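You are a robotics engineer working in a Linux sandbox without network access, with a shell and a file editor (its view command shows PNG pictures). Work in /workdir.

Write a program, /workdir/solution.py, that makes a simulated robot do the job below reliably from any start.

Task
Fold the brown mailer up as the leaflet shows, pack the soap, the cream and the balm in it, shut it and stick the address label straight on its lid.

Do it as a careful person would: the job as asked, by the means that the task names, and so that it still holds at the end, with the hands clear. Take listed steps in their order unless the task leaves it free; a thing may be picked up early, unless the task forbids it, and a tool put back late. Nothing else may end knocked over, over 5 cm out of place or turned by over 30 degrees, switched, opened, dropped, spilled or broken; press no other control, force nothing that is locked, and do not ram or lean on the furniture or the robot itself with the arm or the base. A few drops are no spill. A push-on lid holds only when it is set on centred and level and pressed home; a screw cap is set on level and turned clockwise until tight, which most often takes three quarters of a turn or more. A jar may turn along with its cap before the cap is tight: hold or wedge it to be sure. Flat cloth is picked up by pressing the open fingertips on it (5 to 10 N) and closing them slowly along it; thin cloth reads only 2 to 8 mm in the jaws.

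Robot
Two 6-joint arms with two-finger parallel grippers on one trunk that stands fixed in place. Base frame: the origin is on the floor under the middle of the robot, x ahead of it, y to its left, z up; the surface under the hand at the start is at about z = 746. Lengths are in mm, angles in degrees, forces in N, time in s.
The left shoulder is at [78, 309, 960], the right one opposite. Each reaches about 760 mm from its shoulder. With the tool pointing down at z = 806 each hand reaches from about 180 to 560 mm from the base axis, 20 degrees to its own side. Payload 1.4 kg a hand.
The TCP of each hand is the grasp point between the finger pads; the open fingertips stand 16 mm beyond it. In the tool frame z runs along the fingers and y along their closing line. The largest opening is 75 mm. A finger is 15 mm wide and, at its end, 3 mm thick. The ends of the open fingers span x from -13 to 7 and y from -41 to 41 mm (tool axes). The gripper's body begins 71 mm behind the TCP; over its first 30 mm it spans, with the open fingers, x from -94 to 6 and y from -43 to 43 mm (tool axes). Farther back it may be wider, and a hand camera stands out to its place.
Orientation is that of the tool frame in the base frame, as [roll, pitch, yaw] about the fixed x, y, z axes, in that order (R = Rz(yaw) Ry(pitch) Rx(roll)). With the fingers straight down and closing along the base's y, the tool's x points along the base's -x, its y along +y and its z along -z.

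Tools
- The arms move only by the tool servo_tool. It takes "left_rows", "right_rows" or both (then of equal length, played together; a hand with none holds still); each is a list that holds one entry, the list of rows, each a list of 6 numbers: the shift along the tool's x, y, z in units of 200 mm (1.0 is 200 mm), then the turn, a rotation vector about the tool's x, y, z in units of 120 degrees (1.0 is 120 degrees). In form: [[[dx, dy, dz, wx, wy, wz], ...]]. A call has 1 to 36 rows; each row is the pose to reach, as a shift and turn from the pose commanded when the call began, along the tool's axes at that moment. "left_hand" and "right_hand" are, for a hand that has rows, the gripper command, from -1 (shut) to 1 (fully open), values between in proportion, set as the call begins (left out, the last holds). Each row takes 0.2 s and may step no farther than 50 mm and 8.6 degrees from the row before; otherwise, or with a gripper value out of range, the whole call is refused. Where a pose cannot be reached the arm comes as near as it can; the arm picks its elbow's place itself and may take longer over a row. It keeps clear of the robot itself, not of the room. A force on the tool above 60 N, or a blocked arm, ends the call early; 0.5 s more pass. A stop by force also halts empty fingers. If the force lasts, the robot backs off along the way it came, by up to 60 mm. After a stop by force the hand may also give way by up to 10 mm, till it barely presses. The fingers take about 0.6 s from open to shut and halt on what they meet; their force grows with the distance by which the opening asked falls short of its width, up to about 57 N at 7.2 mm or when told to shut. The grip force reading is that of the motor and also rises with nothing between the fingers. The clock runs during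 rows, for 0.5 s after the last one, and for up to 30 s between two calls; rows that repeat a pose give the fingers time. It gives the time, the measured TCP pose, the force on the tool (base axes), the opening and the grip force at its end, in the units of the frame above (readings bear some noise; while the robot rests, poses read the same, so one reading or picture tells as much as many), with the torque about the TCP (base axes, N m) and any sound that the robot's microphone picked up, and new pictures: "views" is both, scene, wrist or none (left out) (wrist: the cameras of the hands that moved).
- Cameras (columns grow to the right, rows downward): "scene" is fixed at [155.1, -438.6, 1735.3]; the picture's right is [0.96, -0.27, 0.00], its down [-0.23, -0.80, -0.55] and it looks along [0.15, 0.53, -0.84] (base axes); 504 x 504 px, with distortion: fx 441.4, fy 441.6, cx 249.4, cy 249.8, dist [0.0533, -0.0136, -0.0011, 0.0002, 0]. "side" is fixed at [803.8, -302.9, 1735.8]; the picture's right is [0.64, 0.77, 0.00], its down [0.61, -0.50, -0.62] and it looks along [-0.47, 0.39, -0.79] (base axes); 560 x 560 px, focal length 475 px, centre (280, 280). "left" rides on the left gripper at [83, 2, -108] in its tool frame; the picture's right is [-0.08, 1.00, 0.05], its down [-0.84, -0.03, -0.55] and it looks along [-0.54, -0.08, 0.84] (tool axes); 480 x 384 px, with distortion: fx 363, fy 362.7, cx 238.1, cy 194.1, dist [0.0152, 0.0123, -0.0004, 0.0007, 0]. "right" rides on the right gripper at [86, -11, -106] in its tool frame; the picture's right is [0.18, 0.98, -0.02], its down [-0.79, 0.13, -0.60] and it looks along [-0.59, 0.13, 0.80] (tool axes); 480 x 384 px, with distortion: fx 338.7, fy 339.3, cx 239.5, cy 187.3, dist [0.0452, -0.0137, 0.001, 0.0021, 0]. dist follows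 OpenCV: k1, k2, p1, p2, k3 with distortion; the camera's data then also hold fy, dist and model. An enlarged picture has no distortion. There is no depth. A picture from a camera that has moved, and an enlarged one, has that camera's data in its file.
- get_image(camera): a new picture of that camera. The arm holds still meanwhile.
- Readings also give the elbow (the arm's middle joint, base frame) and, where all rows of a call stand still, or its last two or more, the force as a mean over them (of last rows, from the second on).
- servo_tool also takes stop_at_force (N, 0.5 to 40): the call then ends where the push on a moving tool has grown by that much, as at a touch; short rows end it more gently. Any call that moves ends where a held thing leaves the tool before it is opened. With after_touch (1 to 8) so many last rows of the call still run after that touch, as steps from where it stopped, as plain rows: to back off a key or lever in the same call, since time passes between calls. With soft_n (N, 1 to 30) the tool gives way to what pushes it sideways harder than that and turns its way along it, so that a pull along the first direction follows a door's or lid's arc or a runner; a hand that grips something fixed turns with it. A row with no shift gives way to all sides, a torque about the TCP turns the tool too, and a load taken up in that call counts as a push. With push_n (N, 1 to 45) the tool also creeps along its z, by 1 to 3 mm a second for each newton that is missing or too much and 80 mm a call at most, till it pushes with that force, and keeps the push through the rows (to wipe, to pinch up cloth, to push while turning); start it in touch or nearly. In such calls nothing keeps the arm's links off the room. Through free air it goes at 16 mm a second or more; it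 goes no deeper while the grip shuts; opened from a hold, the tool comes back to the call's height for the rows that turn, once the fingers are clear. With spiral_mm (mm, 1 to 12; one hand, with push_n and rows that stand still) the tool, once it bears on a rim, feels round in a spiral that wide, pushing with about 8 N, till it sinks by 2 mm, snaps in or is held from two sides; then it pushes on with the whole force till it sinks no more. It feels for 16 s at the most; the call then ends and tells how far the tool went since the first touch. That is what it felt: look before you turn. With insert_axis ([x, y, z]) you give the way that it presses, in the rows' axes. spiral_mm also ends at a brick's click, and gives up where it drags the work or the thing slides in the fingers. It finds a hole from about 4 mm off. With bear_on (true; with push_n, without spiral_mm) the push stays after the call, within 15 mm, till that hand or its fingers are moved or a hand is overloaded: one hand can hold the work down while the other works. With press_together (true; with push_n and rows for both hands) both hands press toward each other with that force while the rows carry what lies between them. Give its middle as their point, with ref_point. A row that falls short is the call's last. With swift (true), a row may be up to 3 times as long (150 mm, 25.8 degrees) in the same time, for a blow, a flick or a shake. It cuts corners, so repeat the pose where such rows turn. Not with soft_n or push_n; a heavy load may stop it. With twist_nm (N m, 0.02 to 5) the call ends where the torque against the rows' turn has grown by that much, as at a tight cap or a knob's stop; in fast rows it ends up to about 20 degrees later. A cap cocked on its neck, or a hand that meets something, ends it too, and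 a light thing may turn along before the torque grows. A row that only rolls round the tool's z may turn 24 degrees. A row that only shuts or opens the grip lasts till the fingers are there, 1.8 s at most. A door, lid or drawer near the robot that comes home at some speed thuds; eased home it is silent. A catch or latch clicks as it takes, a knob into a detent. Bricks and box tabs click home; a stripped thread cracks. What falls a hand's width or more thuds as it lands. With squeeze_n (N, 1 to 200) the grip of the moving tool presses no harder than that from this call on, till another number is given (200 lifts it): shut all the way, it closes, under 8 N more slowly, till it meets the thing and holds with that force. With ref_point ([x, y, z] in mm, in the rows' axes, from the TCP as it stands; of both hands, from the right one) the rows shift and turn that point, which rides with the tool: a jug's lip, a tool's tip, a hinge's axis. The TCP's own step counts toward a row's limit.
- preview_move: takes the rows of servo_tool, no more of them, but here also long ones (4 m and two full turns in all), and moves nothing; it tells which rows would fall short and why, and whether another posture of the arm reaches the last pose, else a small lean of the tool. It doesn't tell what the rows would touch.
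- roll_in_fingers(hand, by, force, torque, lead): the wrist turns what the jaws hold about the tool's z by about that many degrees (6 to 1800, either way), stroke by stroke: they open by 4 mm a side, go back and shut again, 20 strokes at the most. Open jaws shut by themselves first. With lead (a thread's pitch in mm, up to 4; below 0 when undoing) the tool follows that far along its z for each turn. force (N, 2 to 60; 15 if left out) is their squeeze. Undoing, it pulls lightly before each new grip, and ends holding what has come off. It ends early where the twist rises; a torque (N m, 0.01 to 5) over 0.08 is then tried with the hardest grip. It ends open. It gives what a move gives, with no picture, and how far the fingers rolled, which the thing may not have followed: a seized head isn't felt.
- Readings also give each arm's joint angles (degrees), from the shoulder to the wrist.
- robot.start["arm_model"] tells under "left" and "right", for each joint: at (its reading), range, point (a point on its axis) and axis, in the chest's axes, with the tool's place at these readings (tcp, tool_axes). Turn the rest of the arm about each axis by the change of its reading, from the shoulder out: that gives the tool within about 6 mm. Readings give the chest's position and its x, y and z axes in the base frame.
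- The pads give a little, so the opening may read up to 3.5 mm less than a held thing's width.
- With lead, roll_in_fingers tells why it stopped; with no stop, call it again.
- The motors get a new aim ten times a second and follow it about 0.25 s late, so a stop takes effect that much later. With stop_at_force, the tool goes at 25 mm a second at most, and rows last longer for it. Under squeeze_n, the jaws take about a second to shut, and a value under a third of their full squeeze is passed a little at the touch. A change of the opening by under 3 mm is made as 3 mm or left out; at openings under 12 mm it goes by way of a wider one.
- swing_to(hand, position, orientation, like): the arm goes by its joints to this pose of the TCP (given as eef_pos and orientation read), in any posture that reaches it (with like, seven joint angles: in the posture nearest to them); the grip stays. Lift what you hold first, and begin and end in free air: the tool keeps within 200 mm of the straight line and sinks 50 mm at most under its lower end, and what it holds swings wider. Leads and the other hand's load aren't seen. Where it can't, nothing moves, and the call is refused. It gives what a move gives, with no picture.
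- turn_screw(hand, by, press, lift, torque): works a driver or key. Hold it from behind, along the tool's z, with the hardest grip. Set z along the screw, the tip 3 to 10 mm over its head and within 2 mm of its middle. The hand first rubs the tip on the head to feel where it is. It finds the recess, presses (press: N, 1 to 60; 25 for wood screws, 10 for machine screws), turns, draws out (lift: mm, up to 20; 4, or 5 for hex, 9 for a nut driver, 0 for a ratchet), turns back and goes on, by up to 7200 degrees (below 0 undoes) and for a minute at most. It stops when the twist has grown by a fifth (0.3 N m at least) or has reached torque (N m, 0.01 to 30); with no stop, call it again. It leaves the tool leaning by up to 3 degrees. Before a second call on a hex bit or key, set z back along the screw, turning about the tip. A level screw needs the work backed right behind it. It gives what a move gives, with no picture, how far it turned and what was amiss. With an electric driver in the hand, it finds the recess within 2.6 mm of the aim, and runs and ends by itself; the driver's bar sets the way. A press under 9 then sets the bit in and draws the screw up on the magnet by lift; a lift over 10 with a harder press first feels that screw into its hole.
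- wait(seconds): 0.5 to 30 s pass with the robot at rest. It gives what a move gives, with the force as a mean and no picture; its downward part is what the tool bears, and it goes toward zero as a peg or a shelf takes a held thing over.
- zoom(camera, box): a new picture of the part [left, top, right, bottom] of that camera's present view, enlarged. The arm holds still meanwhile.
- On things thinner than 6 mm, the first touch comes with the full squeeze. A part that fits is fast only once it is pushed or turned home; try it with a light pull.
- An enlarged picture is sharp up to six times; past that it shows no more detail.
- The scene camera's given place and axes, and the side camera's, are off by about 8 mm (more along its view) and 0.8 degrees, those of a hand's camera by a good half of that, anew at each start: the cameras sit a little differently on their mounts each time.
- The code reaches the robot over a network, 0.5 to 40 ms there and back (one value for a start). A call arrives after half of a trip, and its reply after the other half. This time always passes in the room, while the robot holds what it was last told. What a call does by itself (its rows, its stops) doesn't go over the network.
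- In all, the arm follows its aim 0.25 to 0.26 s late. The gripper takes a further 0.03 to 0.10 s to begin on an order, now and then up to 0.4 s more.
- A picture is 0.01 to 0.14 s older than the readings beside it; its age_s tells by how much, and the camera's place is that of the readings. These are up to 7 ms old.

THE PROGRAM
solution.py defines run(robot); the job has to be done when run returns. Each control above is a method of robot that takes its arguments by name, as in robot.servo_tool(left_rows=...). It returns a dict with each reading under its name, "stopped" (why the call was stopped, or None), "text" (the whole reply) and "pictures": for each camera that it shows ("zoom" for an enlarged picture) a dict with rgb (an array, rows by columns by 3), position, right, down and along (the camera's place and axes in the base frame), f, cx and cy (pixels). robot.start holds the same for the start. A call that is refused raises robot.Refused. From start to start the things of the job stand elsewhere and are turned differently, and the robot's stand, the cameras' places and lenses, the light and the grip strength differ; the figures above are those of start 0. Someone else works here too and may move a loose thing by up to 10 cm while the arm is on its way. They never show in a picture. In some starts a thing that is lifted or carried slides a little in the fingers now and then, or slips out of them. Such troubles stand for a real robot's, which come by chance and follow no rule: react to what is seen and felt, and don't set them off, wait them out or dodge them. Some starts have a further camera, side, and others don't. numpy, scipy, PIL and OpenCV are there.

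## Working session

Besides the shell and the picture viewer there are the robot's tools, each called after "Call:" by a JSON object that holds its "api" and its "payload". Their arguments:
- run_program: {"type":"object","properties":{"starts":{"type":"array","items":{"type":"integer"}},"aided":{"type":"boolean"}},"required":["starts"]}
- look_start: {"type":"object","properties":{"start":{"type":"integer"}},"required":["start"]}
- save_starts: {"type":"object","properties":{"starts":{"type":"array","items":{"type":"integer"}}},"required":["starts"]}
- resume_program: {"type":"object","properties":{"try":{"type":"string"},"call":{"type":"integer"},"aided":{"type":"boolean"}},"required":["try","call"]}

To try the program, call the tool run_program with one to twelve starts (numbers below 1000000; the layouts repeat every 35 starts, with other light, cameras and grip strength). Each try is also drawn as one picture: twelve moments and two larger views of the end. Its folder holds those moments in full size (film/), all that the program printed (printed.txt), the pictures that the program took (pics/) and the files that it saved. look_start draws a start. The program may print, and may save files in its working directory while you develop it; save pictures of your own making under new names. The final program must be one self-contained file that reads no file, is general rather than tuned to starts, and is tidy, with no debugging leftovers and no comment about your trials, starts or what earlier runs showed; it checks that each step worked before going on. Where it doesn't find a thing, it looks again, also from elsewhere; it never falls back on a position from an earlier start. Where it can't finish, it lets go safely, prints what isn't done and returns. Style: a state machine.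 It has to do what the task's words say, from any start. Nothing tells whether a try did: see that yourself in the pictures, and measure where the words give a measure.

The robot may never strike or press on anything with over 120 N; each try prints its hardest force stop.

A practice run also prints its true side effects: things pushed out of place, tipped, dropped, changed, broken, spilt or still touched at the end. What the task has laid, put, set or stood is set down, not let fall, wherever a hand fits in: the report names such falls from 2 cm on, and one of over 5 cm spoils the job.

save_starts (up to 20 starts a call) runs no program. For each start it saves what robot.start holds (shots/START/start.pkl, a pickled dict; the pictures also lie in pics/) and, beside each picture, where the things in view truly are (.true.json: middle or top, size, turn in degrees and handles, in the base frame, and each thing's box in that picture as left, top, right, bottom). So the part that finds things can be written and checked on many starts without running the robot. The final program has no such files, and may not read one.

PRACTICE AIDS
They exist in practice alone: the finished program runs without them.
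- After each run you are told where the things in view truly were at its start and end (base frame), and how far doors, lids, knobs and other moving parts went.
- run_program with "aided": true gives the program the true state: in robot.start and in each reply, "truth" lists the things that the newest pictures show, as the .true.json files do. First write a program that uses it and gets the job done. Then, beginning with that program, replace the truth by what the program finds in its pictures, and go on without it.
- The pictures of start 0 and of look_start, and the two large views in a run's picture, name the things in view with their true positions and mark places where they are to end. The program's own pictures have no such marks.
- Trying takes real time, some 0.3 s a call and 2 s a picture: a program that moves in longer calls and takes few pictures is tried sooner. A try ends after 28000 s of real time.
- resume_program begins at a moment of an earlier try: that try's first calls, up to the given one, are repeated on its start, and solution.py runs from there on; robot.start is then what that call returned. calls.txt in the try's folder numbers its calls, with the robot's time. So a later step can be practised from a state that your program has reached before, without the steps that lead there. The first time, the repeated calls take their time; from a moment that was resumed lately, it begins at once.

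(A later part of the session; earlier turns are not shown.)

```bash
cd /workdir; wc -l src/*.py; cat src/j_pack.py; cat exp/squeeze.py
```

```text
   164 src/a_kin.py
   312 src/b_card.py
   265 src/b_fit.py
   354 src/c_rig.py
   140 src/d_plan.py
   173 src/e_survey.py
   235 src/f_moves.py
   264 src/g_sight.py
   206 src/h_walls.py
   171 src/i_sides.py
    56 src/j_pack.py
   163 src/k_lid.py
   102 src/m_label.py
   260 src/n_job.py
   148 src/z_dev.py
  3013 total
from i_sides import *  # DEV


# ---------------------------------------------------------------- the goods

GENTLE = 10
# Each lies across the box: how far back, and how the hand is rolled to clear the walls and the lid.
BERTHS = {"cream": (14, -8), "balm": (-18, -1), "soap": (-4, -6)}


class Packer(SideFolder):

    def pick(self, name):
        """Take a carton across its width. Returns the hand's lean and the fingertips' height above its foot."""
        hand, arm = "left", self.arms["left"]
        carton = self.obstacles.pop(name)
        width, height = 2 * carton.half[1], 6
        opening = min(width + 18, 75)

        def at(flip, lean, roll):
            axes = rot(EX, roll) @ rot(EY, lean) @ leaning(0, 0, 0)
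            return carton.place @ placed(0, 0, flip) @ tip_pose((0, 0, height - carton.half[2]), axes)

        options = [(abs(b - 20) / 60 + abs(r) / 15, (f, b, r))
                   for f in (0, 180) for b in range(5, 51, 5) for r in range(-24, 25, 6)]
        pick = self.choose(hand, options, [(at, self.angles, opening)])
        pose = at(*pick)
        above = self.within_reach(hand, shifted(backed(pose, 25), 15 * EZ))
        self.obstacles[name] = carton
        self.go(hand, above, opening, [pose], 40)
        self.rig.grip(hand, 0, 7, squeeze_n=GENTLE)
        st(self, "gripped " + name, hand); note(lab(name))  # TRACE
        if abs(arm.opening - width) > 8:
            raise Failure(f"the {name} is not in the fingers")
        del self.obstacles[name]
        reach = carton.half[0] - carton.half[1]
        arm.load = [(*p, np.hypot(*carton.half[1:]) + 3)
                    for p in apply(inv(pose) @ carton.place, np.linspace(-reach * EX, reach * EX, 4))]
        self.rig.line(hand, [above], 60)
        return pick[1], height

    def pack(self, name, floor):
        hand, arm = "left", self.arms["left"]
        lean, height = self.pick(name)
        u, roll = BERTHS[name]
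        pose = self.place @ placed(u, 0, 90) @ tip_pose((0, 0, floor + height), rot(EX, roll) @ rot(EY, lean) @ leaning(0, 0, 0))
        above = shifted(pose, (HEIGHT + 30 - floor) * (EZ + math.tan(math.radians(roll)) * self.place[:3, 0]))
        self.go(hand, above)
        st(self, "above", hand); note(lab(name))  # TRACE
        self.shove(hand, [shifted(pose, 10 * EZ), pose, pose, pose], [-k * EZ for k in (0, 0, 2, 2)], 50)
        st(self, "down", hand); note(lab(name))  # TRACE
        arm.load = []
        self.packed.append(name)
        self.rig.grip(hand, arm.opening + 7, 3, squeeze_n=200)
        self.rig.line(hand, [above], 80)
        st(self, "out", hand); note(lab(name))  # TRACE
def main(robot):
    job=revive(Job,robot); arm=job.arms['left']; plain=job.rig.grip
    class Stop_(Exception): pass
    def grip(hand,width,rows=3,**o):
        if o.get('squeeze_n')!=GENTLE: return plain(hand,width,rows,**o)
        w0=arm.opening; R=lambda:'%.1f/%.0f%s'%(arm.opening,DEV['log'][-1]['reply']['left_grip_force'],DEV['log'][-1]['reply'].get('heard',''))
        out=[]
        for i in range(5): plain(hand,0,1,squeeze_n=6); out.append(R())
        plain(hand,0,3,squeeze_n=10); out.append(R()); note('course',w0,*out)
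        for f,n in ((4,14),(7,14),(10,7)):
            out=[]
            for i in range(7):
                plain(hand,w0-i,3,squeeze_n=200); plain(hand,0,n,squeeze_n=f); out.append(R())
            note('squeeze',f,*out)
        plain(hand,w0,3,squeeze_n=200); job.lift_off(hand,50); raise Stop_()
    job.rig.grip=grip
    for name in ('cream','balm'):
        job.find_cartons([name],job.around(job.obstacles[name],260))
        try: job.pick(name)
        except Stop_: pass
```

```bash
cd /workdir; cat src/c_rig.py; cat src/n_job.py; cat exp/job.py
```

```text
from b_fit import *  # DEV


# ---------------------------------------------------------------- the arms
# The work frame has the base's axes, with z = 0 on the table top.

TIP = vec(0, 0, 16)
FRICTION = vec(0.15, 0.39, 0.18, 0.14, 0.24, 0.23)
BACKLASH = 0.13
STIFFNESS = vec(78, 78, 74, 14, 14, 11)
# Errors of an arm: joint zeros, joint scales, sag of the wrist, stand, camera mount.
ERROR_MEAN = np.r_[0, 0.6, 0.4, 0, 0, 0, -0.2, 0, -0.4, 0, -0.2, 0, 0.4, 0.1, 0.2, 0.13,
                   0, 0, 0, 0, -0.9, 0, np.zeros(6)]
ERROR_SIGMA = np.r_[1.2, 1.2, 1.2, 2.5, 2.5, 2.5, 0.3, 0.8, 0.6, 0.7, 0.5, 0.2, 0.3, 0.3, 0.1, 0.1,
                    20, 20, 12, 0.4, 0.5, 1.0, 5, 4, 5, 0.4, 0.4, 0.4]
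# Half the thickness of the shut fingers along the tool's z.
FINGER_Z, FINGER_HALF = vec(-63, -53, -12, 16), vec(23.3, 23.3, 6.3, 1.9)


class Failure(Exception):
    """A step that cannot be finished."""


def tool_pose(tip, pointing, front):
    """Tool pose with the fingertips at tip, the fingers along pointing and the camera toward front."""
    z = unit(np.asarray(pointing, float))
    y = unit(np.cross(z, front))
    return tip_pose(tip, np.c_[np.cross(y, z), y, z])


def tip_pose(tip, r):
    return frame(r, np.asarray(tip, float) - r @ TIP)


def shifted(t, d):
    return frame(t[:3, :3], t[:3, 3] + d)


def backed(t, distance):
    return t @ frame(p=(0, 0, -distance))


def reading(reply, hand):
    turn = Rotation.from_euler("xyz", reply[hand + "_orientation"], degrees=True)
    return frame(turn.as_matrix(), reply[hand + "_eef_pos"])


class Arm:
    """One arm: what it reads, what it was last told, and where its tool truly is."""

    def __init__(self, start, hand, table):
        self.hand, self.chain = hand, Chain(start, hand)
        self.stand = frame(p=(0, 0, -table))
        self.errors = ERROR_MEAN.copy()
        self.aim = reading(start, hand)
        self.mount = inv(self.aim) @ View(start["pictures"][hand]).pose
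        self.way, self.push = np.zeros(6), np.zeros(3)
        self.sights, self.outline, self.tint, self.load = [], None, None, []
        self.q, self.slack = self.chain.at, 0.0
        self.read(start)
        self.wanted = self.q

    def read(self, reply):
        seed = np.array(reply[self.hand + "_joint angles"], float)[JOINTS]
        q = self.chain.solve(reading(reply, self.hand), seed)[0]
        self.slack = np.clip(self.slack + (q[0] - self.q[0]) / BACKLASH, -1, 1)
        self.q = q
        self.opening = reply[self.hand + "_grip_width"]
        self.force = np.array(reply.get(self.hand + "_mean force", reply[self.hand + "_contact_force"]), float)

    def true_pose(self, q, slack, errors=None):
        e = self.errors if errors is None else errors
        tool, points, axes = self.chain.links(q)
        load = (np.cross(apply(tool, vec(-44, 0, -115)) - points[3:5], -0.011 * EZ) * axes[3:5]).sum(1)
        dq = e[:6] + e[6:12] * (q - vec(20, 50, 70, 45, 90, 0)) / 100
        dq[0] -= BACKLASH * slack
        dq[3:5] += e[12:14] * load + e[14:16] * np.tanh(load / 0.1)
        return self.foot(e) @ self.chain.links(q + dq)[0]

    def foot(self, errors):
        """The robot's base frame in the work frame, as this arm finds it."""
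        root = self.chain.points[0]
        return self.stand @ frame(rotvec(errors[19:22]), errors[16:19] + root) @ frame(p=-root)

    @property
    def pose(self):
        return self.true_pose(self.q, self.slack)

    @property
    def tip(self):
        return apply(self.pose, TIP)

    @property
    def goal(self):
        return self.true_pose(self.wanted, self.way[0])

    def eye(self, errors=None):
        e = self.errors if errors is None else errors
        return self.mount @ frame(rotvec(e[25:28]), e[22:25])

    def posture(self, poses):
        """Nearly exact joint readings for many true tool poses, and the places of the arm's joints."""
        foot = self.foot(self.errors)
        q, joints = self.chain.posture(inv(foot) @ np.asarray(poses))
        return q - self.errors[:6], apply(foot, joints)

    def poses(self, postures):
        return self.foot(self.errors) @ self.chain.links(postures + self.errors[:6])[0]

    def lead(self, q, push):
        """How far the joints' commands have to lie ahead for the fingertips to exert this push."""
        tool, points, axes = self.chain.links(q)
        tip = tool[..., None, :3, :3] @ TIP + tool[..., None, :3, 3]
        return np.degrees(np.cross(axes, tip - points) @ push / 1000 / STIFFNESS)

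    def lag(self, pose=None):
        """The further push that would bring the fingertips to where they are wanted."""
        leads = np.stack([self.lead(self.q, axis) for axis in np.eye(3)], 1)
        wanted = self.wanted if pose is None else self.joints(pose, self.slack)
        return np.linalg.lstsq(leads / FRICTION[:, None], (wanted - self.q) / FRICTION, rcond=None)[0]

    def joints(self, pose, slack=0.0):
        exact = self.posture(pose)[0]
        if exact[2] < -50:
            return exact
        q = np.clip(exact, self.chain.low, self.chain.high)
        for _ in range(2):
            q = q + wrap(exact - self.posture(self.true_pose(q, slack))[0])
        return q

    def relaxed(self, pose, margin):
        """The pose, turned about the fingertips as far as it takes to keep the joints off their ends."""
        for _ in range(8):
            q = self.joints(pose)
            if self.chain.margin(q) >= margin:
                break
            inside = np.clip(q, self.chain.low + margin + 1, self.chain.high - margin - 1)
            tip, turn = apply(pose, TIP), self.true_pose(q + 0.6 * (inside - q), 0.0)[:3, :3]
            too_far = q[2] < -50
            pose = tip_pose(tip, rot(unit(np.cross(EZ, self.chain.points[0] - tip)), 4) @ pose[:3, :3] if too_far else turn)
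        return pose

    def rows(self, path, pushes):
        """Rows for true tool poses, led so that the soft joints overcome their friction and exert the pushes."""
        aims = [self.aim]
        for pose, push in zip(path, pushes):
            q = self.joints(pose, self.way[0])
            if -25 < self.chain.margin(q) < 1 or q[2] < -50:
                q = self.joints(self.relaxed(pose, 1), self.way[0])
            if self.chain.margin(q) < -3:
                raise Failure(f"the {self.hand} hand cannot reach its next pose")
            way = np.clip(self.way + (q - self.wanted) / 0.12, -1, 1)
            q[0] += BACKLASH * (way[0] - self.way[0])
            self.wanted, self.way = q, way
            self.push = np.array(push, float)
            lead = FRICTION * way + self.lead(q, self.push)
            aim = self.chain.links(np.clip(q + lead, self.chain.low + 1, self.chain.high - 1))[0]
            step = gap(aims[-1], aim)
            excess = max(np.linalg.norm(step[:3]) / 49.5, np.linalg.norm(step[3:]) / 8.5)
            aims.append(aim if excess <= 1 else blend(aims[-1], aim, 1 / excess))
        back, self.aim = inv(aims.pop(0)), aims[-1]
        return [[float(v) for v in np.r_[d[:3, 3] / 200, logrot(d[:3, :3]) / 120]] for d in (back @ a for a in aims)]

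    def restart(self):
        self.aim, self.wanted, self.way = self.chain.links(self.q)[0], self.q, np.zeros(6)
        self.push = np.zeros(3)

    def view(self, picture):
        """The hand camera's picture, with its true pose and with the fingers masked."""
        view = View(picture)
        view.pose = self.pose @ self.eye()
        for s in (1, -1):
            for rim in ([(7, 16), (-7, 16), (7, -12), (-34, -12)], [(7, -12), (-34, -12), (7, -66), (-96, -50)]):
                corners = [(x, s * (self.opening / 2 + k * np.interp(z - 13 * (z < -20), FINGER_Z, FINGER_HALF)), z)
                           for x, z in rim for k in (0, 1)] + [(7, s * (self.opening / 2 + 23.3), -53)] * (rim[0][1] < 0)
                hull = cv2.convexHull(np.round(view.project(np.array(corners), self.eye())).astype(np.int32))
                cv2.fillConvexPoly(view.free, hull, 0)
        body = [(x, y, z) for x in (7, -96) for y in (-62, 62) for z in (-60, -80)]
        cv2.fillConvexPoly(view.free, cv2.convexHull(view.project(np.array(body), self.eye()).astype(np.int32)), 0)
        view.free = cv2.erode(view.free, np.ones((7, 7) if self.outline else (31, 31)))
        return view

    def trace_fingers(self, views):
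        """Find the outline of the shut fingers in pictures with different backgrounds."""
        view = views[0]
        light = cv2.GaussianBlur(np.median([v.layers[..., 0] for v in views], axis=0), (0, 0), 0.8)
        z = np.r_[np.arange(12, -10, -2.0), np.arange(-16, -48, -3.0)]
        half = np.interp(z, FINGER_Z, FINGER_HALF)
        places = np.vstack([np.c_[0 * z + 6.3, s * half, z] for s in (1, -1)] + [[6.1, 0, 15.6]] * 6)
        outward = np.vstack([np.tile(s * EY, (len(z), 1)) for s in (1, -1)] + [unit(EX + EZ)] * 6)
        px = view.project(places, self.mount)
        across = unit(view.project(places + outward, self.mount) - px)
        shifts = np.stack(np.meshgrid(np.arange(-30, 31), np.arange(-30, 31)), -1).reshape(-1, 1, 2)
        contrast = sample(light, px + shifts + 2 * across) - sample(light, px + shifts - 2 * across)
        px = px + shifts[np.argmax(contrast.sum(1))]
        offsets = np.arange(-9, 9.1, 0.5)
        rise = np.gradient(np.exp(sample(light, px[:, None] + offsets[:, None] * across[:, None])), axis=1)
        offset, _ = peaks(offsets, rise / rise.max(), 8)
        self.outline = (view, places, across, px + offset[:, None] * across)

    def calibrate(self):
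        """Fit the arm's errors to the camera poses that were measured against the blank."""
        def residual(e):
            parts = [root @ gap(seen, inv(place) @ self.true_pose(q, slack, e) @ self.eye(e))
                     for q, slack, place, seen, root in self.sights]
            if self.outline:
                view, places, across, found = self.outline
                parts.append(((view.project(places, self.eye(e)) - found) * across).sum(1) / 3)
            return np.concatenate(parts + [(e - ERROR_MEAN) / ERROR_SIGMA])

        count = 6 * len(self.sights)
        for _ in range(2):
            r = residual(self.errors)
            jac = np.stack([(residual(self.errors + d) - r) / 0.01 for d in 0.01 * np.eye(len(ERROR_MEAN))], 1)
            w = np.ones(len(r))
            for _ in range(8):
                step = -np.linalg.solve(jac.T @ (jac * w[:, None]), jac.T @ (w * r))
                misfit = ((r + jac @ step)[:count].reshape(-1, 6) ** 2).mean(1)
                w[:count] = np.repeat(1 / (1 + misfit / 3), 6)
            self.errors = self.errors + step
        return misfit


def steps_between(a, b, shift, turn):
    d = gap(a, b)
    return max(1, math.ceil(np.linalg.norm(d[:3]) / shift), math.ceil(np.linalg.norm(d[3:]) / turn))


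def through(start, poses, speed):
    """Row poses along straight lines through the given poses, at about speed mm/s."""
    path = []
    for a, b in zip([start] + list(poses), poses):
        n = steps_between(a, b, min(0.2 * speed, 42), 7.0)
        at_tip = frame(p=TIP)
        path += [blend(a @ at_tip, b @ at_tip, (i + 1) / n) @ inv(at_tip) for i in range(n)]
    return path


class Rig:
    """Both arms and the cameras, moved and read in the work frame."""

    def __init__(self, robot):
        self.robot = robot
        start = robot.start
        self.table = start["chest position"][2] - 210
        self.arms = {h: Arm(start, h, self.table) for h in HANDS}
        self.fixed = {c: View(p) for c, p in start["pictures"].items() if c not in HANDS}
        for view in self.fixed.values():
            view.pose = shifted(view.pose, -self.table * EZ)
        self.heard = ""

    def call(self, tool, **args):
        reply = getattr(self.robot, tool)(**args)
        if "left_eef_pos" in reply:
            for arm in self.arms.values():
                arm.read(reply)
        self.heard += " ".join(str(v) for k, v in reply.items() if "sound" in k or "heard" in k)
        trace(self, tool, args, reply)  # TRACE
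        return reply

    def play(self, paths, grips=None, pushes=None, **options):
        """Run row poses for one or both hands, with a push of the fingertips for each row."""
        count = max(len(p) for p in paths.values())
        paths = {h: p + p[-1:] * (count - len(p)) for h, p in paths.items()}
        pushes = {h: list((pushes or {}).get(h, [np.zeros(3)])) for h in paths}
        pushes = {h: p + p[-1:] * (count - len(p)) for h, p in pushes.items()}
        first = 0
        for _ in range(count // 36 + 6):
            part = slice(first, min(first + 36, count))
            args = {h + "_rows": [self.arms[h].rows(p[part], pushes[h][part])] for h, p in paths.items()}
            for h, width in (grips or {}).items():
                args[h + "_hand"] = float(np.clip(width / 37.5 - 1, -1, 1))
            reply = self.call("servo_tool", **args, **options)
            stopped = reply["stopped"] or ""
            for h in paths if stopped else ():
                self.arms[h].restart()
            for h in (h for h in HANDS if stopped and h not in paths):
                # A stop commands both hands to where they are, so the idle one has to take up its push again.
                goal, push = self.arms[h].goal, self.arms[h].push
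                self.arms[h].restart()
                if push.any():
                    self.call("servo_tool", **{h + "_rows": [self.arms[h].rows([goal] * 3, [push] * 3)]})
            if "left the tool" in stopped:
                # Card that springs away from the fingers counts as lost; whoever carries checks the grip.
                row = re.search(r"row (\d+)", stopped)
                first = min(first + int(row[1]), part.stop) - 1 if row else part.stop - 1
                continue
            if stopped or any("out of reach" in key for key in reply):
                for h in paths:
                    self.settle(h, reply)
                break
            for h in paths:
                if abs(self.arms[h].way[0]) == 1:
                    self.arms[h].slack = self.arms[h].way[0]
            first = part.stop
            if first == count:
                return
        raise Failure(f"a move of the {' and '.join(paths)} hand ended early")

    def settle(self, hand, reply):
        """After a call that ended early, command the hand to where it is."""
        self.arms[hand].restart()
        try:
            self.call("swing_to", hand=hand, position=list(reply[hand + "_eef_pos"]),
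                      orientation=list(reply[hand + "_orientation"]))
        except self.robot.Refused:
            pass

    def line(self, hand, poses, speed=100, grip=None, push=(0, 0, 0), **options):
        path = through(self.arms[hand].goal, poses, speed)
        self.play({hand: path}, None if grip is None else {hand: grip}, {hand: [vec(*push)]}, **options)

    def press(self, hand, push, rows=3):
        arm = self.arms[hand]
        self.play({hand: [arm.goal] * rows}, None, {hand: np.linspace(arm.push, push, rows + 1)[1:]})

    def grip(self, hand, width, rows=3, **options):
        self.play({hand: [self.arms[hand].goal] * rows}, {hand: width}, **options)

    def sweep(self, hand, a, b):
        """Row poses from a to b: the fingertips go straight while the wrist turns the way its joints allow."""
        arm = self.arms[hand]
        qa, qb = arm.joints(a), arm.joints(b)
        pa, pb = apply(a, TIP), apply(b, TIP)
        n = steps_between(a, b, 40, 7.0)
        for _ in range(30):
            path = [tip_pose(pa + s * (pb - pa), arm.true_pose(qa + s * (qb - qa), 0.0)[:3, :3])
                    for s in np.arange(1, n + 1) / n]
            if arm.chain.margin(arm.posture(path)[0]).min() < 1:
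                path = [arm.true_pose(qa + s * (qb - qa), 0.0) for s in np.arange(1, n + 1) / n]
            if all(steps_between(p, q, 44, 7.6) == 1 for p, q in zip([a] + path, path)):
                break
            n += 1 + n // 10
        return path

    def picture(self, camera):
        picture = self.call("get_image", camera=camera)["pictures"][camera]
        if camera in HANDS:
            return self.arms[camera].view(picture)
        view = View(picture)
        view.pose = self.fixed[camera].pose
        return view

    def close_up(self, camera, points):
        """An enlarged picture from a fixed camera that takes in these points."""
        whole = self.fixed[camera]
        px = whole.project(points, whole.pose)
        size = np.array(whole.rgb.shape[1::-1])
        half = np.clip(0.5 * np.ptp(px, axis=0).max() + 6, size.min() / 12, size.min() / 2)
        middle = np.clip(0.5 * (px.min(0) + px.max(0)), half, size - half)
        box = [int(round(v)) for v in np.r_[middle - half, middle + half]]
        view = View(self.call("zoom", camera=camera, box=box)["pictures"]["zoom"])
        view.pose = whole.pose
        return view
from m_label import *  # DEV


# ---------------------------------------------------------------- the job

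# Room (mm) that the flat blank should keep from each thing, and how much that matters.
ELBOW_ROOM = [("feeder", 12, 1.0), ("feeder", 70, 0.008), ("board", 14, 1.0), ("board", 45, 0.01), ("leaflet", 8, 1.0)]


class Job(Labeller):
    """The state machine. Each state does a step, checks it and names the state that follows."""

    TRIES = 6

    def __init__(self, robot):
        super().__init__(robot)
        self.state, self.visits = ("survey",), Counter()
        self.nearest = 0.0

    def run(self):
        while self.state != ("done",) and self.visits[self.state] < self.TRIES:
            if enter(self): return  # TRACE
            self.visits[self.state] += 1
            try:
                if self.shaken and self.state != ("survey",):
                    self.look(HANDS[self.visits[self.state] % 2], "back", "lid")
                self.state = getattr(self, "state_" + self.state[0])(*self.state[1:])
            except (Failure, self.rig.robot.Refused) as trouble:
                print(f"{' '.join(self.state)}: {trouble}")
                if failed(self, trouble): return  # TRACE
                self.let_go()
        self.let_go()
        print("The mailer is packed, shut and labelled." if self.state == ("done",) else
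              f"Not done: the step '{' '.join(self.state)}' and all that follows it.")

    def let_go(self):
        """Free both hands and draw them back."""
        for hand in sorted(HANDS, key=lambda h: h in self.holds):
            arm = self.arms[hand]
            arm.load = []
            for step in (lambda: self.release(hand), lambda: self.rig.grip(hand, max(arm.opening + 8, 26), squeeze_n=200),
                         lambda: self.park(hand)):
                try:
                    step()
                except (Failure, self.rig.robot.Refused) as trouble:
                    print(f"letting go: {trouble}")
        self.angles.update(bottom=0.0, front=self.angles["front"] + self.angles["bottom"])
        self.shaken = True

    def crowding(self, spots, yaw, wishes=ELBOW_ROOM):
        """How badly the flat blank would lack room at each of these spots."""
        rim = cut_edges({})[0][::3] @ rot(EZ, yaw).T + spots[:, None]
        return 0.3 * np.maximum(self.nearest - spots[:, 0], 0) ** 2 + sum(
            weight * np.maximum(room - box_distance(rim, *self.obstacles[name]).min(1), 0) ** 2
            for name, room, weight in wishes)

    def folding_place(self):
        """Where the blank has room, both lying straight and turned for folding."""
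        options = []
        for y in range(-150, 96, 5):
            spots = np.array([(x, y, 0) for x in range(370, 451, 5)])
            turned = np.array([turned_for_folding(x, y) for x in spots[:, 0]])
            cost = (self.crowding(spots, 0) + self.crowding(turned[:, :3, 3], heading_of(turned[0]), ELBOW_ROOM[:-1])) / 2
            cost += ((spots[:, 0] - 400) / 25) ** 2 + ((y + 60) / 35) ** 2
            options.append((cost.min(), *spots[cost.argmin(), :2]))
        note("folding place", np.array(min(options)))  # TRACE
        return placed(*min(options)[1:], 0)

    def way_to(self, goal):
        """Places that lead the flat blank to the goal past its neighbours."""
        count = steps_between(self.place, goal, 100, 16)
        offsets = plan_grid((-60, -60), (61, 61), 6, 0).reshape(-1, 3)
        places = [blend(self.place, goal, i / count) for i in range(1, count)]
        costs = [self.crowding(p[:3, 3] + offsets, heading_of(p)) + (offsets ** 2).sum(1) / 100 for p in places]
        return [shifted(p, offsets[cost.argmin()]) for p, cost in zip(places, costs)] + [goal]

    def box_place(self, room, yaw, low, high):
        """A place for the box with this room to the feeder, between these bounds of y."""
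        return placed(max(385, self.nearest - 45), np.clip(corners(self.obstacles["feeder"])[:, 1].max() + room, low, high), yaw)

    def state_survey(self):
        for hand in HANDS:
            self.park(hand)
        if not self.find_blank():
            raise Failure("the blank is not in sight")
        anchor(self)  # TRACE
        x, y = self.place[:2, 3]
        self.nearest = x - 28
        self.obstacles = {"right": Block(placed(400, y - 530, 0), vec(400, 300, 80)),
                          "left": Block(placed(400, y + 530, 0), vec(400, 300, 30)),
                          "leaflet": Block(placed(x + 400, y, 0), vec(110, 400, 230))}
        self.calibrate("right")
        self.check_blank()
        self.find_label(self.beside("right"))
        self.park("right")
        self.calibrate("left")
        self.check_blank()
        self.find_leaflet("left")
        self.find_cartons(CARTONS, self.beside("left"))
        del self.obstacles["left"]
        self.find_board()
        self.shaken = False
        self.look("left", "left inner", "lid")
        return "align",

    def state_align(self):
        goal, attempt = self.folding_place(), self.visits[self.state] - 1
        if steps_between(self.place, goal, 7 + 3 * attempt, 2.5 + attempt / 2) == 1:
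            return "tip",
        # The fingers take the diagonal that turns the blank best, or the other one if that has not worked.
        ahead = (1 if heading_of(self.place) > 0 else -1) * (-1) ** (attempt in (2, 4))
        self.slide(vec(ahead * (DEPTH + 8), EAR_END + 3, 0), vec(ahead * 9, 16, 0), self.way_to(goal))
        self.park("right")
        self.look("left", "left inner", "lid")
        return self.state

    def state_tip(self):
        if self.angles["bottom"] > 8 or self.angles["front"] > 15:
            return "prop",
        if steps_between(self.place, self.folding_place(), 24, 5.5) > 1:
            self.let_go()
            del self.visits["align",]
            return "align",
        self.tip_up()
        self.look("left", "lid", "left wing")
        return ("prop",) if self.angles["bottom"] > 8 else self.state

    def state_prop(self):
        if self.angles["back"] > 30:
            return "back",
        if self.angles["bottom"] + self.angles["front"] < 8:
            return "tip",
        self.raise_back()
        self.look("right", "lid", "right inner")
        return self.state

    def state_back(self):
        if self.angles["back"] > 80:
            return "front",
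        self.hold_flap()
        self.set_back()
        self.look("left", "back", "left back ear", "left front ear")
        return self.state

    def state_front(self):
        if self.angles["front"] > 75:
            return "ear", "left", "back"
        self.hold_flap()
        self.set_front()
        self.look("left", "back", "left back ear", "left front ear")
        return self.state

    def state_ear(self, side, wall):
        if self.angles[f"{side} {wall} ear"] > 88 - self.visits[self.state]:
            return ("ear", side, "front") if wall == "back" else ("flap", side)
        self.hold_flap() if side == "left" else self.take_side("left")
        self.fold_ear(side, wall)
        self.look(side, "back", side + " back ear", side + " front ear", side + " outer")
        return self.state

    def steady(self, side):
        """The other hand grips the box while this side's flap is folded."""
        if self.holds.get(other(side)) not in ("front", "side"):
            self.take_front("right", [{"back": 88}]) if side == "left" else self.take_side("left")
            self.look(side, "back", side + " top", side + " inner")

    def state_flap(self, side):
        if self.angles[side + " outer"] > 20:
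            return "roll", side
        self.steady(side)
        self.raise_flap(side)
        self.look(side, "back", side + " top", side + " inner")
        return self.state

    def state_roll(self, side):
        if side in self.walls:
            return ("swap",) if side == "left" else ("turn",)
        self.steady(side)
        leaning_back, askew = self.angles["back"] < 82, heading_of(self.place) > 8
        if leaning_back:
            self.square_back(side)
        if askew:
            self.carry(other(side), placed(max(self.place[0, 3], 405), self.place[1, 3] + 15, 0))
        if leaning_back or askew:
            self.look(side, "back", side + " top", side + " inner")
        self.roll_flap(side)
        self.release(other(side))
        self.park(other(side))
        return self.state

    def state_swap(self):
        self.take_side("left")
        self.carry("left", self.box_place(340, 0, -60, min(self.place[1, 3] + 120, 150)))
        self.look("right", "back", "right back ear", "right front ear")
        return "ear", "right", "back"

    def state_turn(self):
        self.take_side("right")
        self.carry("right", self.box_place(210, 40, -30, 60))
        self.release("right")
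        self.park("right")
        self.look("left", "back")
        return "pack", "cream"

    def state_pack(self, name):
        self.find_cartons([name], self.around(self.obstacles[name], 260) + self.beside("left"))
        self.pack(name, THICK + (name == "soap") * 19)
        self.look("left", "back")
        rest = [n for n in CARTONS if n not in self.packed]
        return ("pack", rest[0]) if rest else ("face",)

    def state_face(self):
        self.take_side("right")
        self.carry("right", self.box_place(175, 0, -40, 60))
        self.look("left", "lid", "left wing")
        return "wing", "left"

    def state_wing(self, side):
        wing = side + " wing"
        if self.angles[wing] > 84 - self.visits[self.state]:
            return ("wing", "right") if side == "left" else ("tuck",)
        self.take_side(other(side))
        if side in self.holds:
            self.release(side)
            self.park(side)
        if side == "right" and self.visits[self.state] == 1:
            self.carry("left", self.box_place(210, 0, 25, 60))
            self.look(side, "lid", wing)
        self.turn_wing(side) if self.angles[wing] < 35 else self.pinch_wing(side)
        self.look(side, "lid", wing, "tuck")
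        return self.state

    def state_tuck(self):
        if self.angles["tuck"] > 28:
            return "lid",
        self.take_side("left")
        self.break_tuck("right")
        self.look("right", "lid", "tuck")
        return self.state

    def state_lid(self):
        if self.angles["lid"] + self.angles["back"] > 177:
            return "label",
        if self.angles["tuck"] < 58 and self.angles["lid"] < 10:
            self.take_side("left")
        self.shut_lid("right")
        self.park("left")
        self.look("right", "lid")
        return self.state

    def state_label(self):
        self.find_label(self.around(self.label, 230) + self.beside("right"))
        self.stick_label()
        self.look("right", "lid")
        note(lab(), lab("brown mailer"), tr("lid"))  # TRACE
        return "done",


def run(robot):
    Job(robot).run()
def main(robot):
    DEV['patience']=1; job=revive(Job,robot); job.run()
```

```bash
cd /workdir; ls runs | tail -5; grep -v "^\s*$" runs/076_start117/printed.txt | cut -c1-260 | head -40; cat src/z_dev.py
```

```text
072_start133
073_start117
074_start117
075_start117
076_start117

# ---------------------------------------------------------------- development only
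import pickle, base64, zlib, time, traceback
np.set_printoptions(precision=1, suppress=True, linewidth=250)
DEV = dict(calls=0, log=[], notes=[], truth=None, clock=0)
def note(*a):
    if not ''.join(map(str, a)).strip(): return
    DEV['notes'].append('[%d %.0fs] ' % (DEV['calls'], DEV['clock']) + ' '.join('%.2f' % x if isinstance(x, float) else str(x) for x in a))
def trace(rig, tool, args, reply):
    DEV['calls'] += 1
    DEV['clock'] = reply.get('clock', DEV['clock'])
    if 'truth' in reply: DEV['truth'] = reply['truth']
    odd = {k: v for k, v in reply.items() if v and not any(w in k for w in ('text', 'clock', 'stops so', 'stopped in', '_eef', '_orient', 'force', '_torque', '_grip', 'joint', 'elbow', 'chest', 'truth', 'pictures'))}
    if odd and tool not in ('zoom',): note('!!', odd)
    job = DEV.get('job')
    DEV['log'].append(dict(n=DEV['calls'], tool=tool, reply=reply, pose={h: a.pose for h, a in rig.arms.items()}, goal={h: a.goal for h, a in rig.arms.items()},
        aim={h: a.aim for h, a in rig.arms.items()}, eye={h: a.eye() for h, a in rig.arms.items()}, q={h: (a.q, a.slack, a.opening) for h, a in rig.arms.items()}, fixed={c: v.pose for c, v in rig.fixed.items()},
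        place=getattr(job, 'place', None), angles=dict(getattr(job, 'angles', {})), wall=time.time()))
def tr(*names):
    out = []
    for t in DEV['truth'] or []:
        n = t['name'].replace('brown mailer ', '').replace(' wall', '').replace('left ', 'L').replace('right ', 'R')
        if 'now' in t and 'mailer' in t['name'] and (abs(t['now'] - DEV.setdefault('last', {}).get(n, 0)) > 1.5 or n in names):
            out.append('%s=%.0f' % (n, t['now'])); DEV['last'][n] = t['now']
        if n == 'brown mailer':
            b = 'box%s yaw%.0f tilt%s' % ([int(v) for v in t['centre']], t['yaw'] + 90, t['tilt'])
            if b != DEV.get('lastbox'): out.append(b)
            DEV['lastbox'] = b
    return 'TRUE ' + ' '.join(sorted(out))
def lean_of(p):
    z = -p[:3, 2]; heading = math.degrees(math.atan2(z[1], z[0])); tilt = math.degrees(math.acos(np.clip(z[2], -1, 1)))
    x = rot(rot(EZ, heading) @ EY, -tilt) @ p[:3, 0]
    return '%.0f/%.0f/%.0f' % (heading, tilt, math.degrees(math.atan2(x[1], x[0])))
def true_angles():
    return {t['name'][13:].replace(' wall', '').replace('lid wing', 'wing').replace('tuck flap', 'tuck').replace('lid tuck', 'tuck'): t['now'] for t in DEV['truth'] or [] if 'now' in t and 'mailer' in t['name']}
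def true_place(job):
    t = thing('brown mailer')
    if t: return job.W @ placed(*t['centre'][:2], t['yaw'] + 90, job.z0)
def anchor(job):
    t = thing('brown mailer')
    if t: job.z0 = t['centre'][2] - 1.5; job.W = job.place @ inv(placed(*t['centre'][:2], t['yaw'] + 90, job.z0))
def check(job, name, block):
    t = thing(name)
    if t and hasattr(job, 'W'):
        P = job.W @ placed(*t['centre'][:2], t['yaw'] + 90 * ('label' in name or 'board' in name), t['centre'][2])
        note('found', name, block.place[:2, 3], 'err', np.r_[(block.place - P)[:3, 3], wrap(heading_of(block.place) - heading_of(P), 180)], (np.sort(2 * block.half[:2]) - np.sort(t['size'][:2])) * ('label' not in name))
    else: note('found', name, block.place[:3, 3], heading_of(block.place), 2 * block.half)
def st(job, tag, h, spot=TIP):
    a = job.arms[h]; m = inv(job.place)
    note(tag, h[0], 'at', apply(m @ a.pose, spot), 'err', apply(m @ a.pose, spot) - apply(m @ a.goal, spot), 'F', a.force, 'w', a.opening, tr())
def _freeze(o):
    if isinstance(o, View):
        return ('@View', {k: (v.shape if k == 'rgb' else v) for k, v in o.__dict__.items() if k not in ('layers', 'free')})
    if isinstance(o, Block): return ('@@', *o)
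    if isinstance(o, dict): return {k: _freeze(v) for k, v in o.items()}
    if isinstance(o, (list, tuple)): return type(o)(_freeze(v) for v in o)
    if globals().get(type(o).__name__) is type(o) and hasattr(o, '__dict__'):
        return ('@' + type(o).__name__, {k: _freeze(v) for k, v in o.__dict__.items() if k != 'robot'})
    return o
def _thaw(o):
    if isinstance(o, tuple) and len(o) == 3 and isinstance(o[0], str) and o[0] == '@@': return Block(*o[1:])
    if isinstance(o, tuple) and len(o) == 2 and isinstance(o[0], str) and o[0][0] == '@':
        c = globals()[o[0][1:]]; x = c.__new__(c); x.__dict__.update({k: _thaw(v) for k, v in o[1].items()})
        if c is View: x.rgb = np.zeros(x.rgb, np.uint8)
        return x
    if isinstance(o, dict): return {k: _thaw(v) for k, v in o.items()}
    if isinstance(o, (list, tuple)): return type(o)(_thaw(v) for v in o)
    return o
def checkpoint(job, name):
    pickle.dump((DEV['calls'], _freeze(job.__dict__)), open('ck_%d.pkl' % DEV['calls'], 'wb'))
    note('== CHECKPOINT', name, tr())
def revive(cls, robot):
    if not CHECKPOINT:
        job = cls(robot)
    else:
        DEV['calls'], d = pickle.loads(zlib.decompress(base64.b64decode(CHECKPOINT)))
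        job = cls.__new__(cls); job.__dict__.update(_thaw(d)); job.rig.robot = robot; job.arms = job.rig.arms; job.visits = Counter(job.visits)
    DEV['job'] = job
    for a in job.arms.values(): a.__dict__.setdefault('push', np.zeros(3)); a.__dict__.setdefault('load', [])
    for k, v in dict(seen_place=job.place, seen_angles=dict(job.angles), shaken=False, walls=[s for s in HANDS if job.angles.get(s + ' inner', 0) > 70]).items(): job.__dict__.setdefault(k, v)
    return job
def snap(job, size=190, cams=('scene', 'side'), at=(30, 0, 40)):
    for c in cams:
        if c in job.rig.fixed: job.rig.close_up(c, apply(job.place, np.array(at) + size * np.r_[np.eye(3)[:2], -np.eye(3)[:2]]))
def run(robot):  # replaces the plain run
    t = time.time()
    import signal
    def bark(*a): raise RuntimeError('watchdog')
    signal.signal(signal.SIGVTALRM, bark); signal.setitimer(signal.ITIMER_VIRTUAL, 200 if "MOCK" in globals() else 1500, 5)
    signal.signal(signal.SIGALRM, bark); signal.setitimer(signal.ITIMER_REAL, 6000, 5)
    try:
        main(robot)
    except Exception:
        note(" | ".join(l.strip() for l in traceback.format_exc().split("\n") if l.strip(" ~^") and "File" not in l)[-420:])
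    note('wall %.0f cpu %.0f' % (time.time() - t, time.process_time()))
    open('notes.txt', 'w').write('\n'.join(DEV['notes']) + '\n')
    pickle.dump(DEV['log'], open('log.pkl', 'wb'))
def begin_look(job):
    DEV['first'] = DEV['calls'] + 1; DEV['guess'] = job.place; DEV['t0'] = time.process_time()
def short(n): return n.replace('left ', 'L').replace('right ', 'R').replace(' ear', 'E')
def end_look(job, hand, panels, est):
    seen = {}; t = None; p = None
    for e in DEV['log'][-60:]:
        if e['n'] >= DEV['first'] and e['reply'].get('pictures'):
            DEV['truth'] = e['reply'].get('truth'); seen.update(true_angles()); t = thing('brown mailer') or t
    if t is not None and hasattr(job, 'W'):
        p = job.W @ placed(*t['centre'][:2], t['yaw'] + 90, job.z0)
        if t['tilt'] >= 3 and job.angles['back'] < 20: seen['bottom'] = t['tilt']; seen['front'] = seen.get('front', t['tilt']) - t['tilt']; p = p @ frame(p=(DEPTH * (1 - math.cos(math.radians(t['tilt']))), 0, 0))
    DEV['log'][-1]['look2'] = dict(prior=dict(job.angles), former=dict(job.seen_angles), seen=seen, place=p, guess=job.place, first=DEV['first'], hand=hand, panels=panels, doubts=job.doubts(), state=job.state, got=est and (est.place, est.angles))
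    if est is None: return
    A = est.angles; err = gap(p, est.place)[[0, 1, 5]] if p is not None else np.zeros(3)
    note('look', gap(DEV['guess'], est.place)[[0, 1, 5]], '%d%%/%d' % (100 * est.share(), len(est.sightings)), '' if est.sound else 'UNSOUND',
         ' '.join('%s %.0f(%.0f)' % (short(n), A[n], min(est.margins[n], 99)) for n in PANELS if abs(A[n] - job.seen_angles[n]) > 5 or abs(A[n] - job.angles[n]) > 5),
         ' '.join('WRONG %s %.0f/%.0f' % (short(n), A[n], a) for n, a in seen.items() if abs(A[n] - a) > 5 + 7 * ('top' in n or 'inner' in n)), 'OFF %s' % err if np.abs(err).max() > 2.2 else '', '%.0fs' % (time.process_time() - DEV['t0']))
def draw(job, poses=None, angles=None, openings=None, name='/workdir/view/d.png', k=1.0):
    out = []; m = inv(job.place); angles = job.angles if angles is None else angles
    for ax in (np.array([[0, -1, 0], [-1, 0, 0]]), np.array([[0, -1, 0], [0, 0, -1]]), np.array([[-1, 0, 0], [0, 0, -1]])):
        im = np.full((420, 460, 3), 255, np.uint8); c = vec(230, 210 if ax[1, 0] else 390)
        P = lambda p: np.round(k * np.asarray(p) @ ax.T + c).astype(np.int32)
        for h, col in zip(HANDS, ((0, 0, 220), (220, 90, 0))):
            a = job.arms[h]; ce, ra, _ = body_spheres(a, (poses or {}).get(h, a.goal), (openings or {}).get(h, a.opening))
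            for p, r in zip(P(apply(m, ce)), ra): cv2.circle(im, tuple(map(int, p)), max(1, int(k * r)), col, 1)
        for n, t in folded(angles).items(): cv2.polylines(im, [P(apply(t, np.c_[PANELS[n].outline, np.full(len(PANELS[n].outline), MID)]))], True, (0, 90, 0), 2)
        for pl, half in job.boxes():
            cv2.polylines(im, [cv2.convexHull(P(apply(m @ pl, np.array([(x, y, z) for x in (1, -1) for y in (1, -1) for z in (1, -1)]) * half)))], True, (120, 120, 120), 1)
        out.append(im)
    cv2.imwrite(name, np.hstack(out))
def why(job, hand, pose, angles, opening=0.0, skip=()):
    arm = job.arms[hand]; q = arm.posture(pose)[0]; c, r, m = body_spheres(arm, pose, opening)
    t = job.arms[other(hand)]; tc, tr_, _ = body_spheres(t, t.goal, t.opening); big = r > 3
    card = {n: (card_distance(c[big], job.place, angles, [k for k in PANELS if k != n]) - r[big]).min() for n in PANELS if n not in skip}
    n = min(card, key=card.get)
    box = [int((box_distance(c, *b) - r).min()) for b in job.boxes()]
    return 'q%s margin %.0f plate %.0f table %.0f mate %.0f %s %.0f boxes %s' % (q.round().astype(int), m, plate_gap(arm, q, opening), (c[big, 2] - r[big]).min(), sphere_gap(c, r, tc, tr_), n, card[n], box)
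def thing(name):
    for t in DEV['truth'] or []:
        if t['name'] == name: return t
def lab(name='address label'): return ' '.join(str(v) for k, v in (thing(name) or {}).items() if k not in ('name', 'box', 'size'))
def shots(job, p, size=90):
    for c in job.rig.fixed: job.rig.close_up(c, p + size * np.r_[np.eye(3), -np.eye(3)])
def enter(job):
    if DEV.get('state') != job.state or job.shaken: checkpoint(job, ' '.join(job.state))
    DEV['state'] = job.state
    return job.state[:len(DEV.get('until', 'x'))] == DEV.get('until')
def failed(job, trouble):
    note('FAILURE', trouble, [f.name for f in traceback.extract_tb(trouble.__traceback__)[1:]]); DEV['fails'] = DEV.get('fails', 0) + 1
    if job.place is not None: shots(job, apply(job.place, (30, 0, 40)), 200)
    return DEV['fails'] > DEV.get('patience', 0)
```

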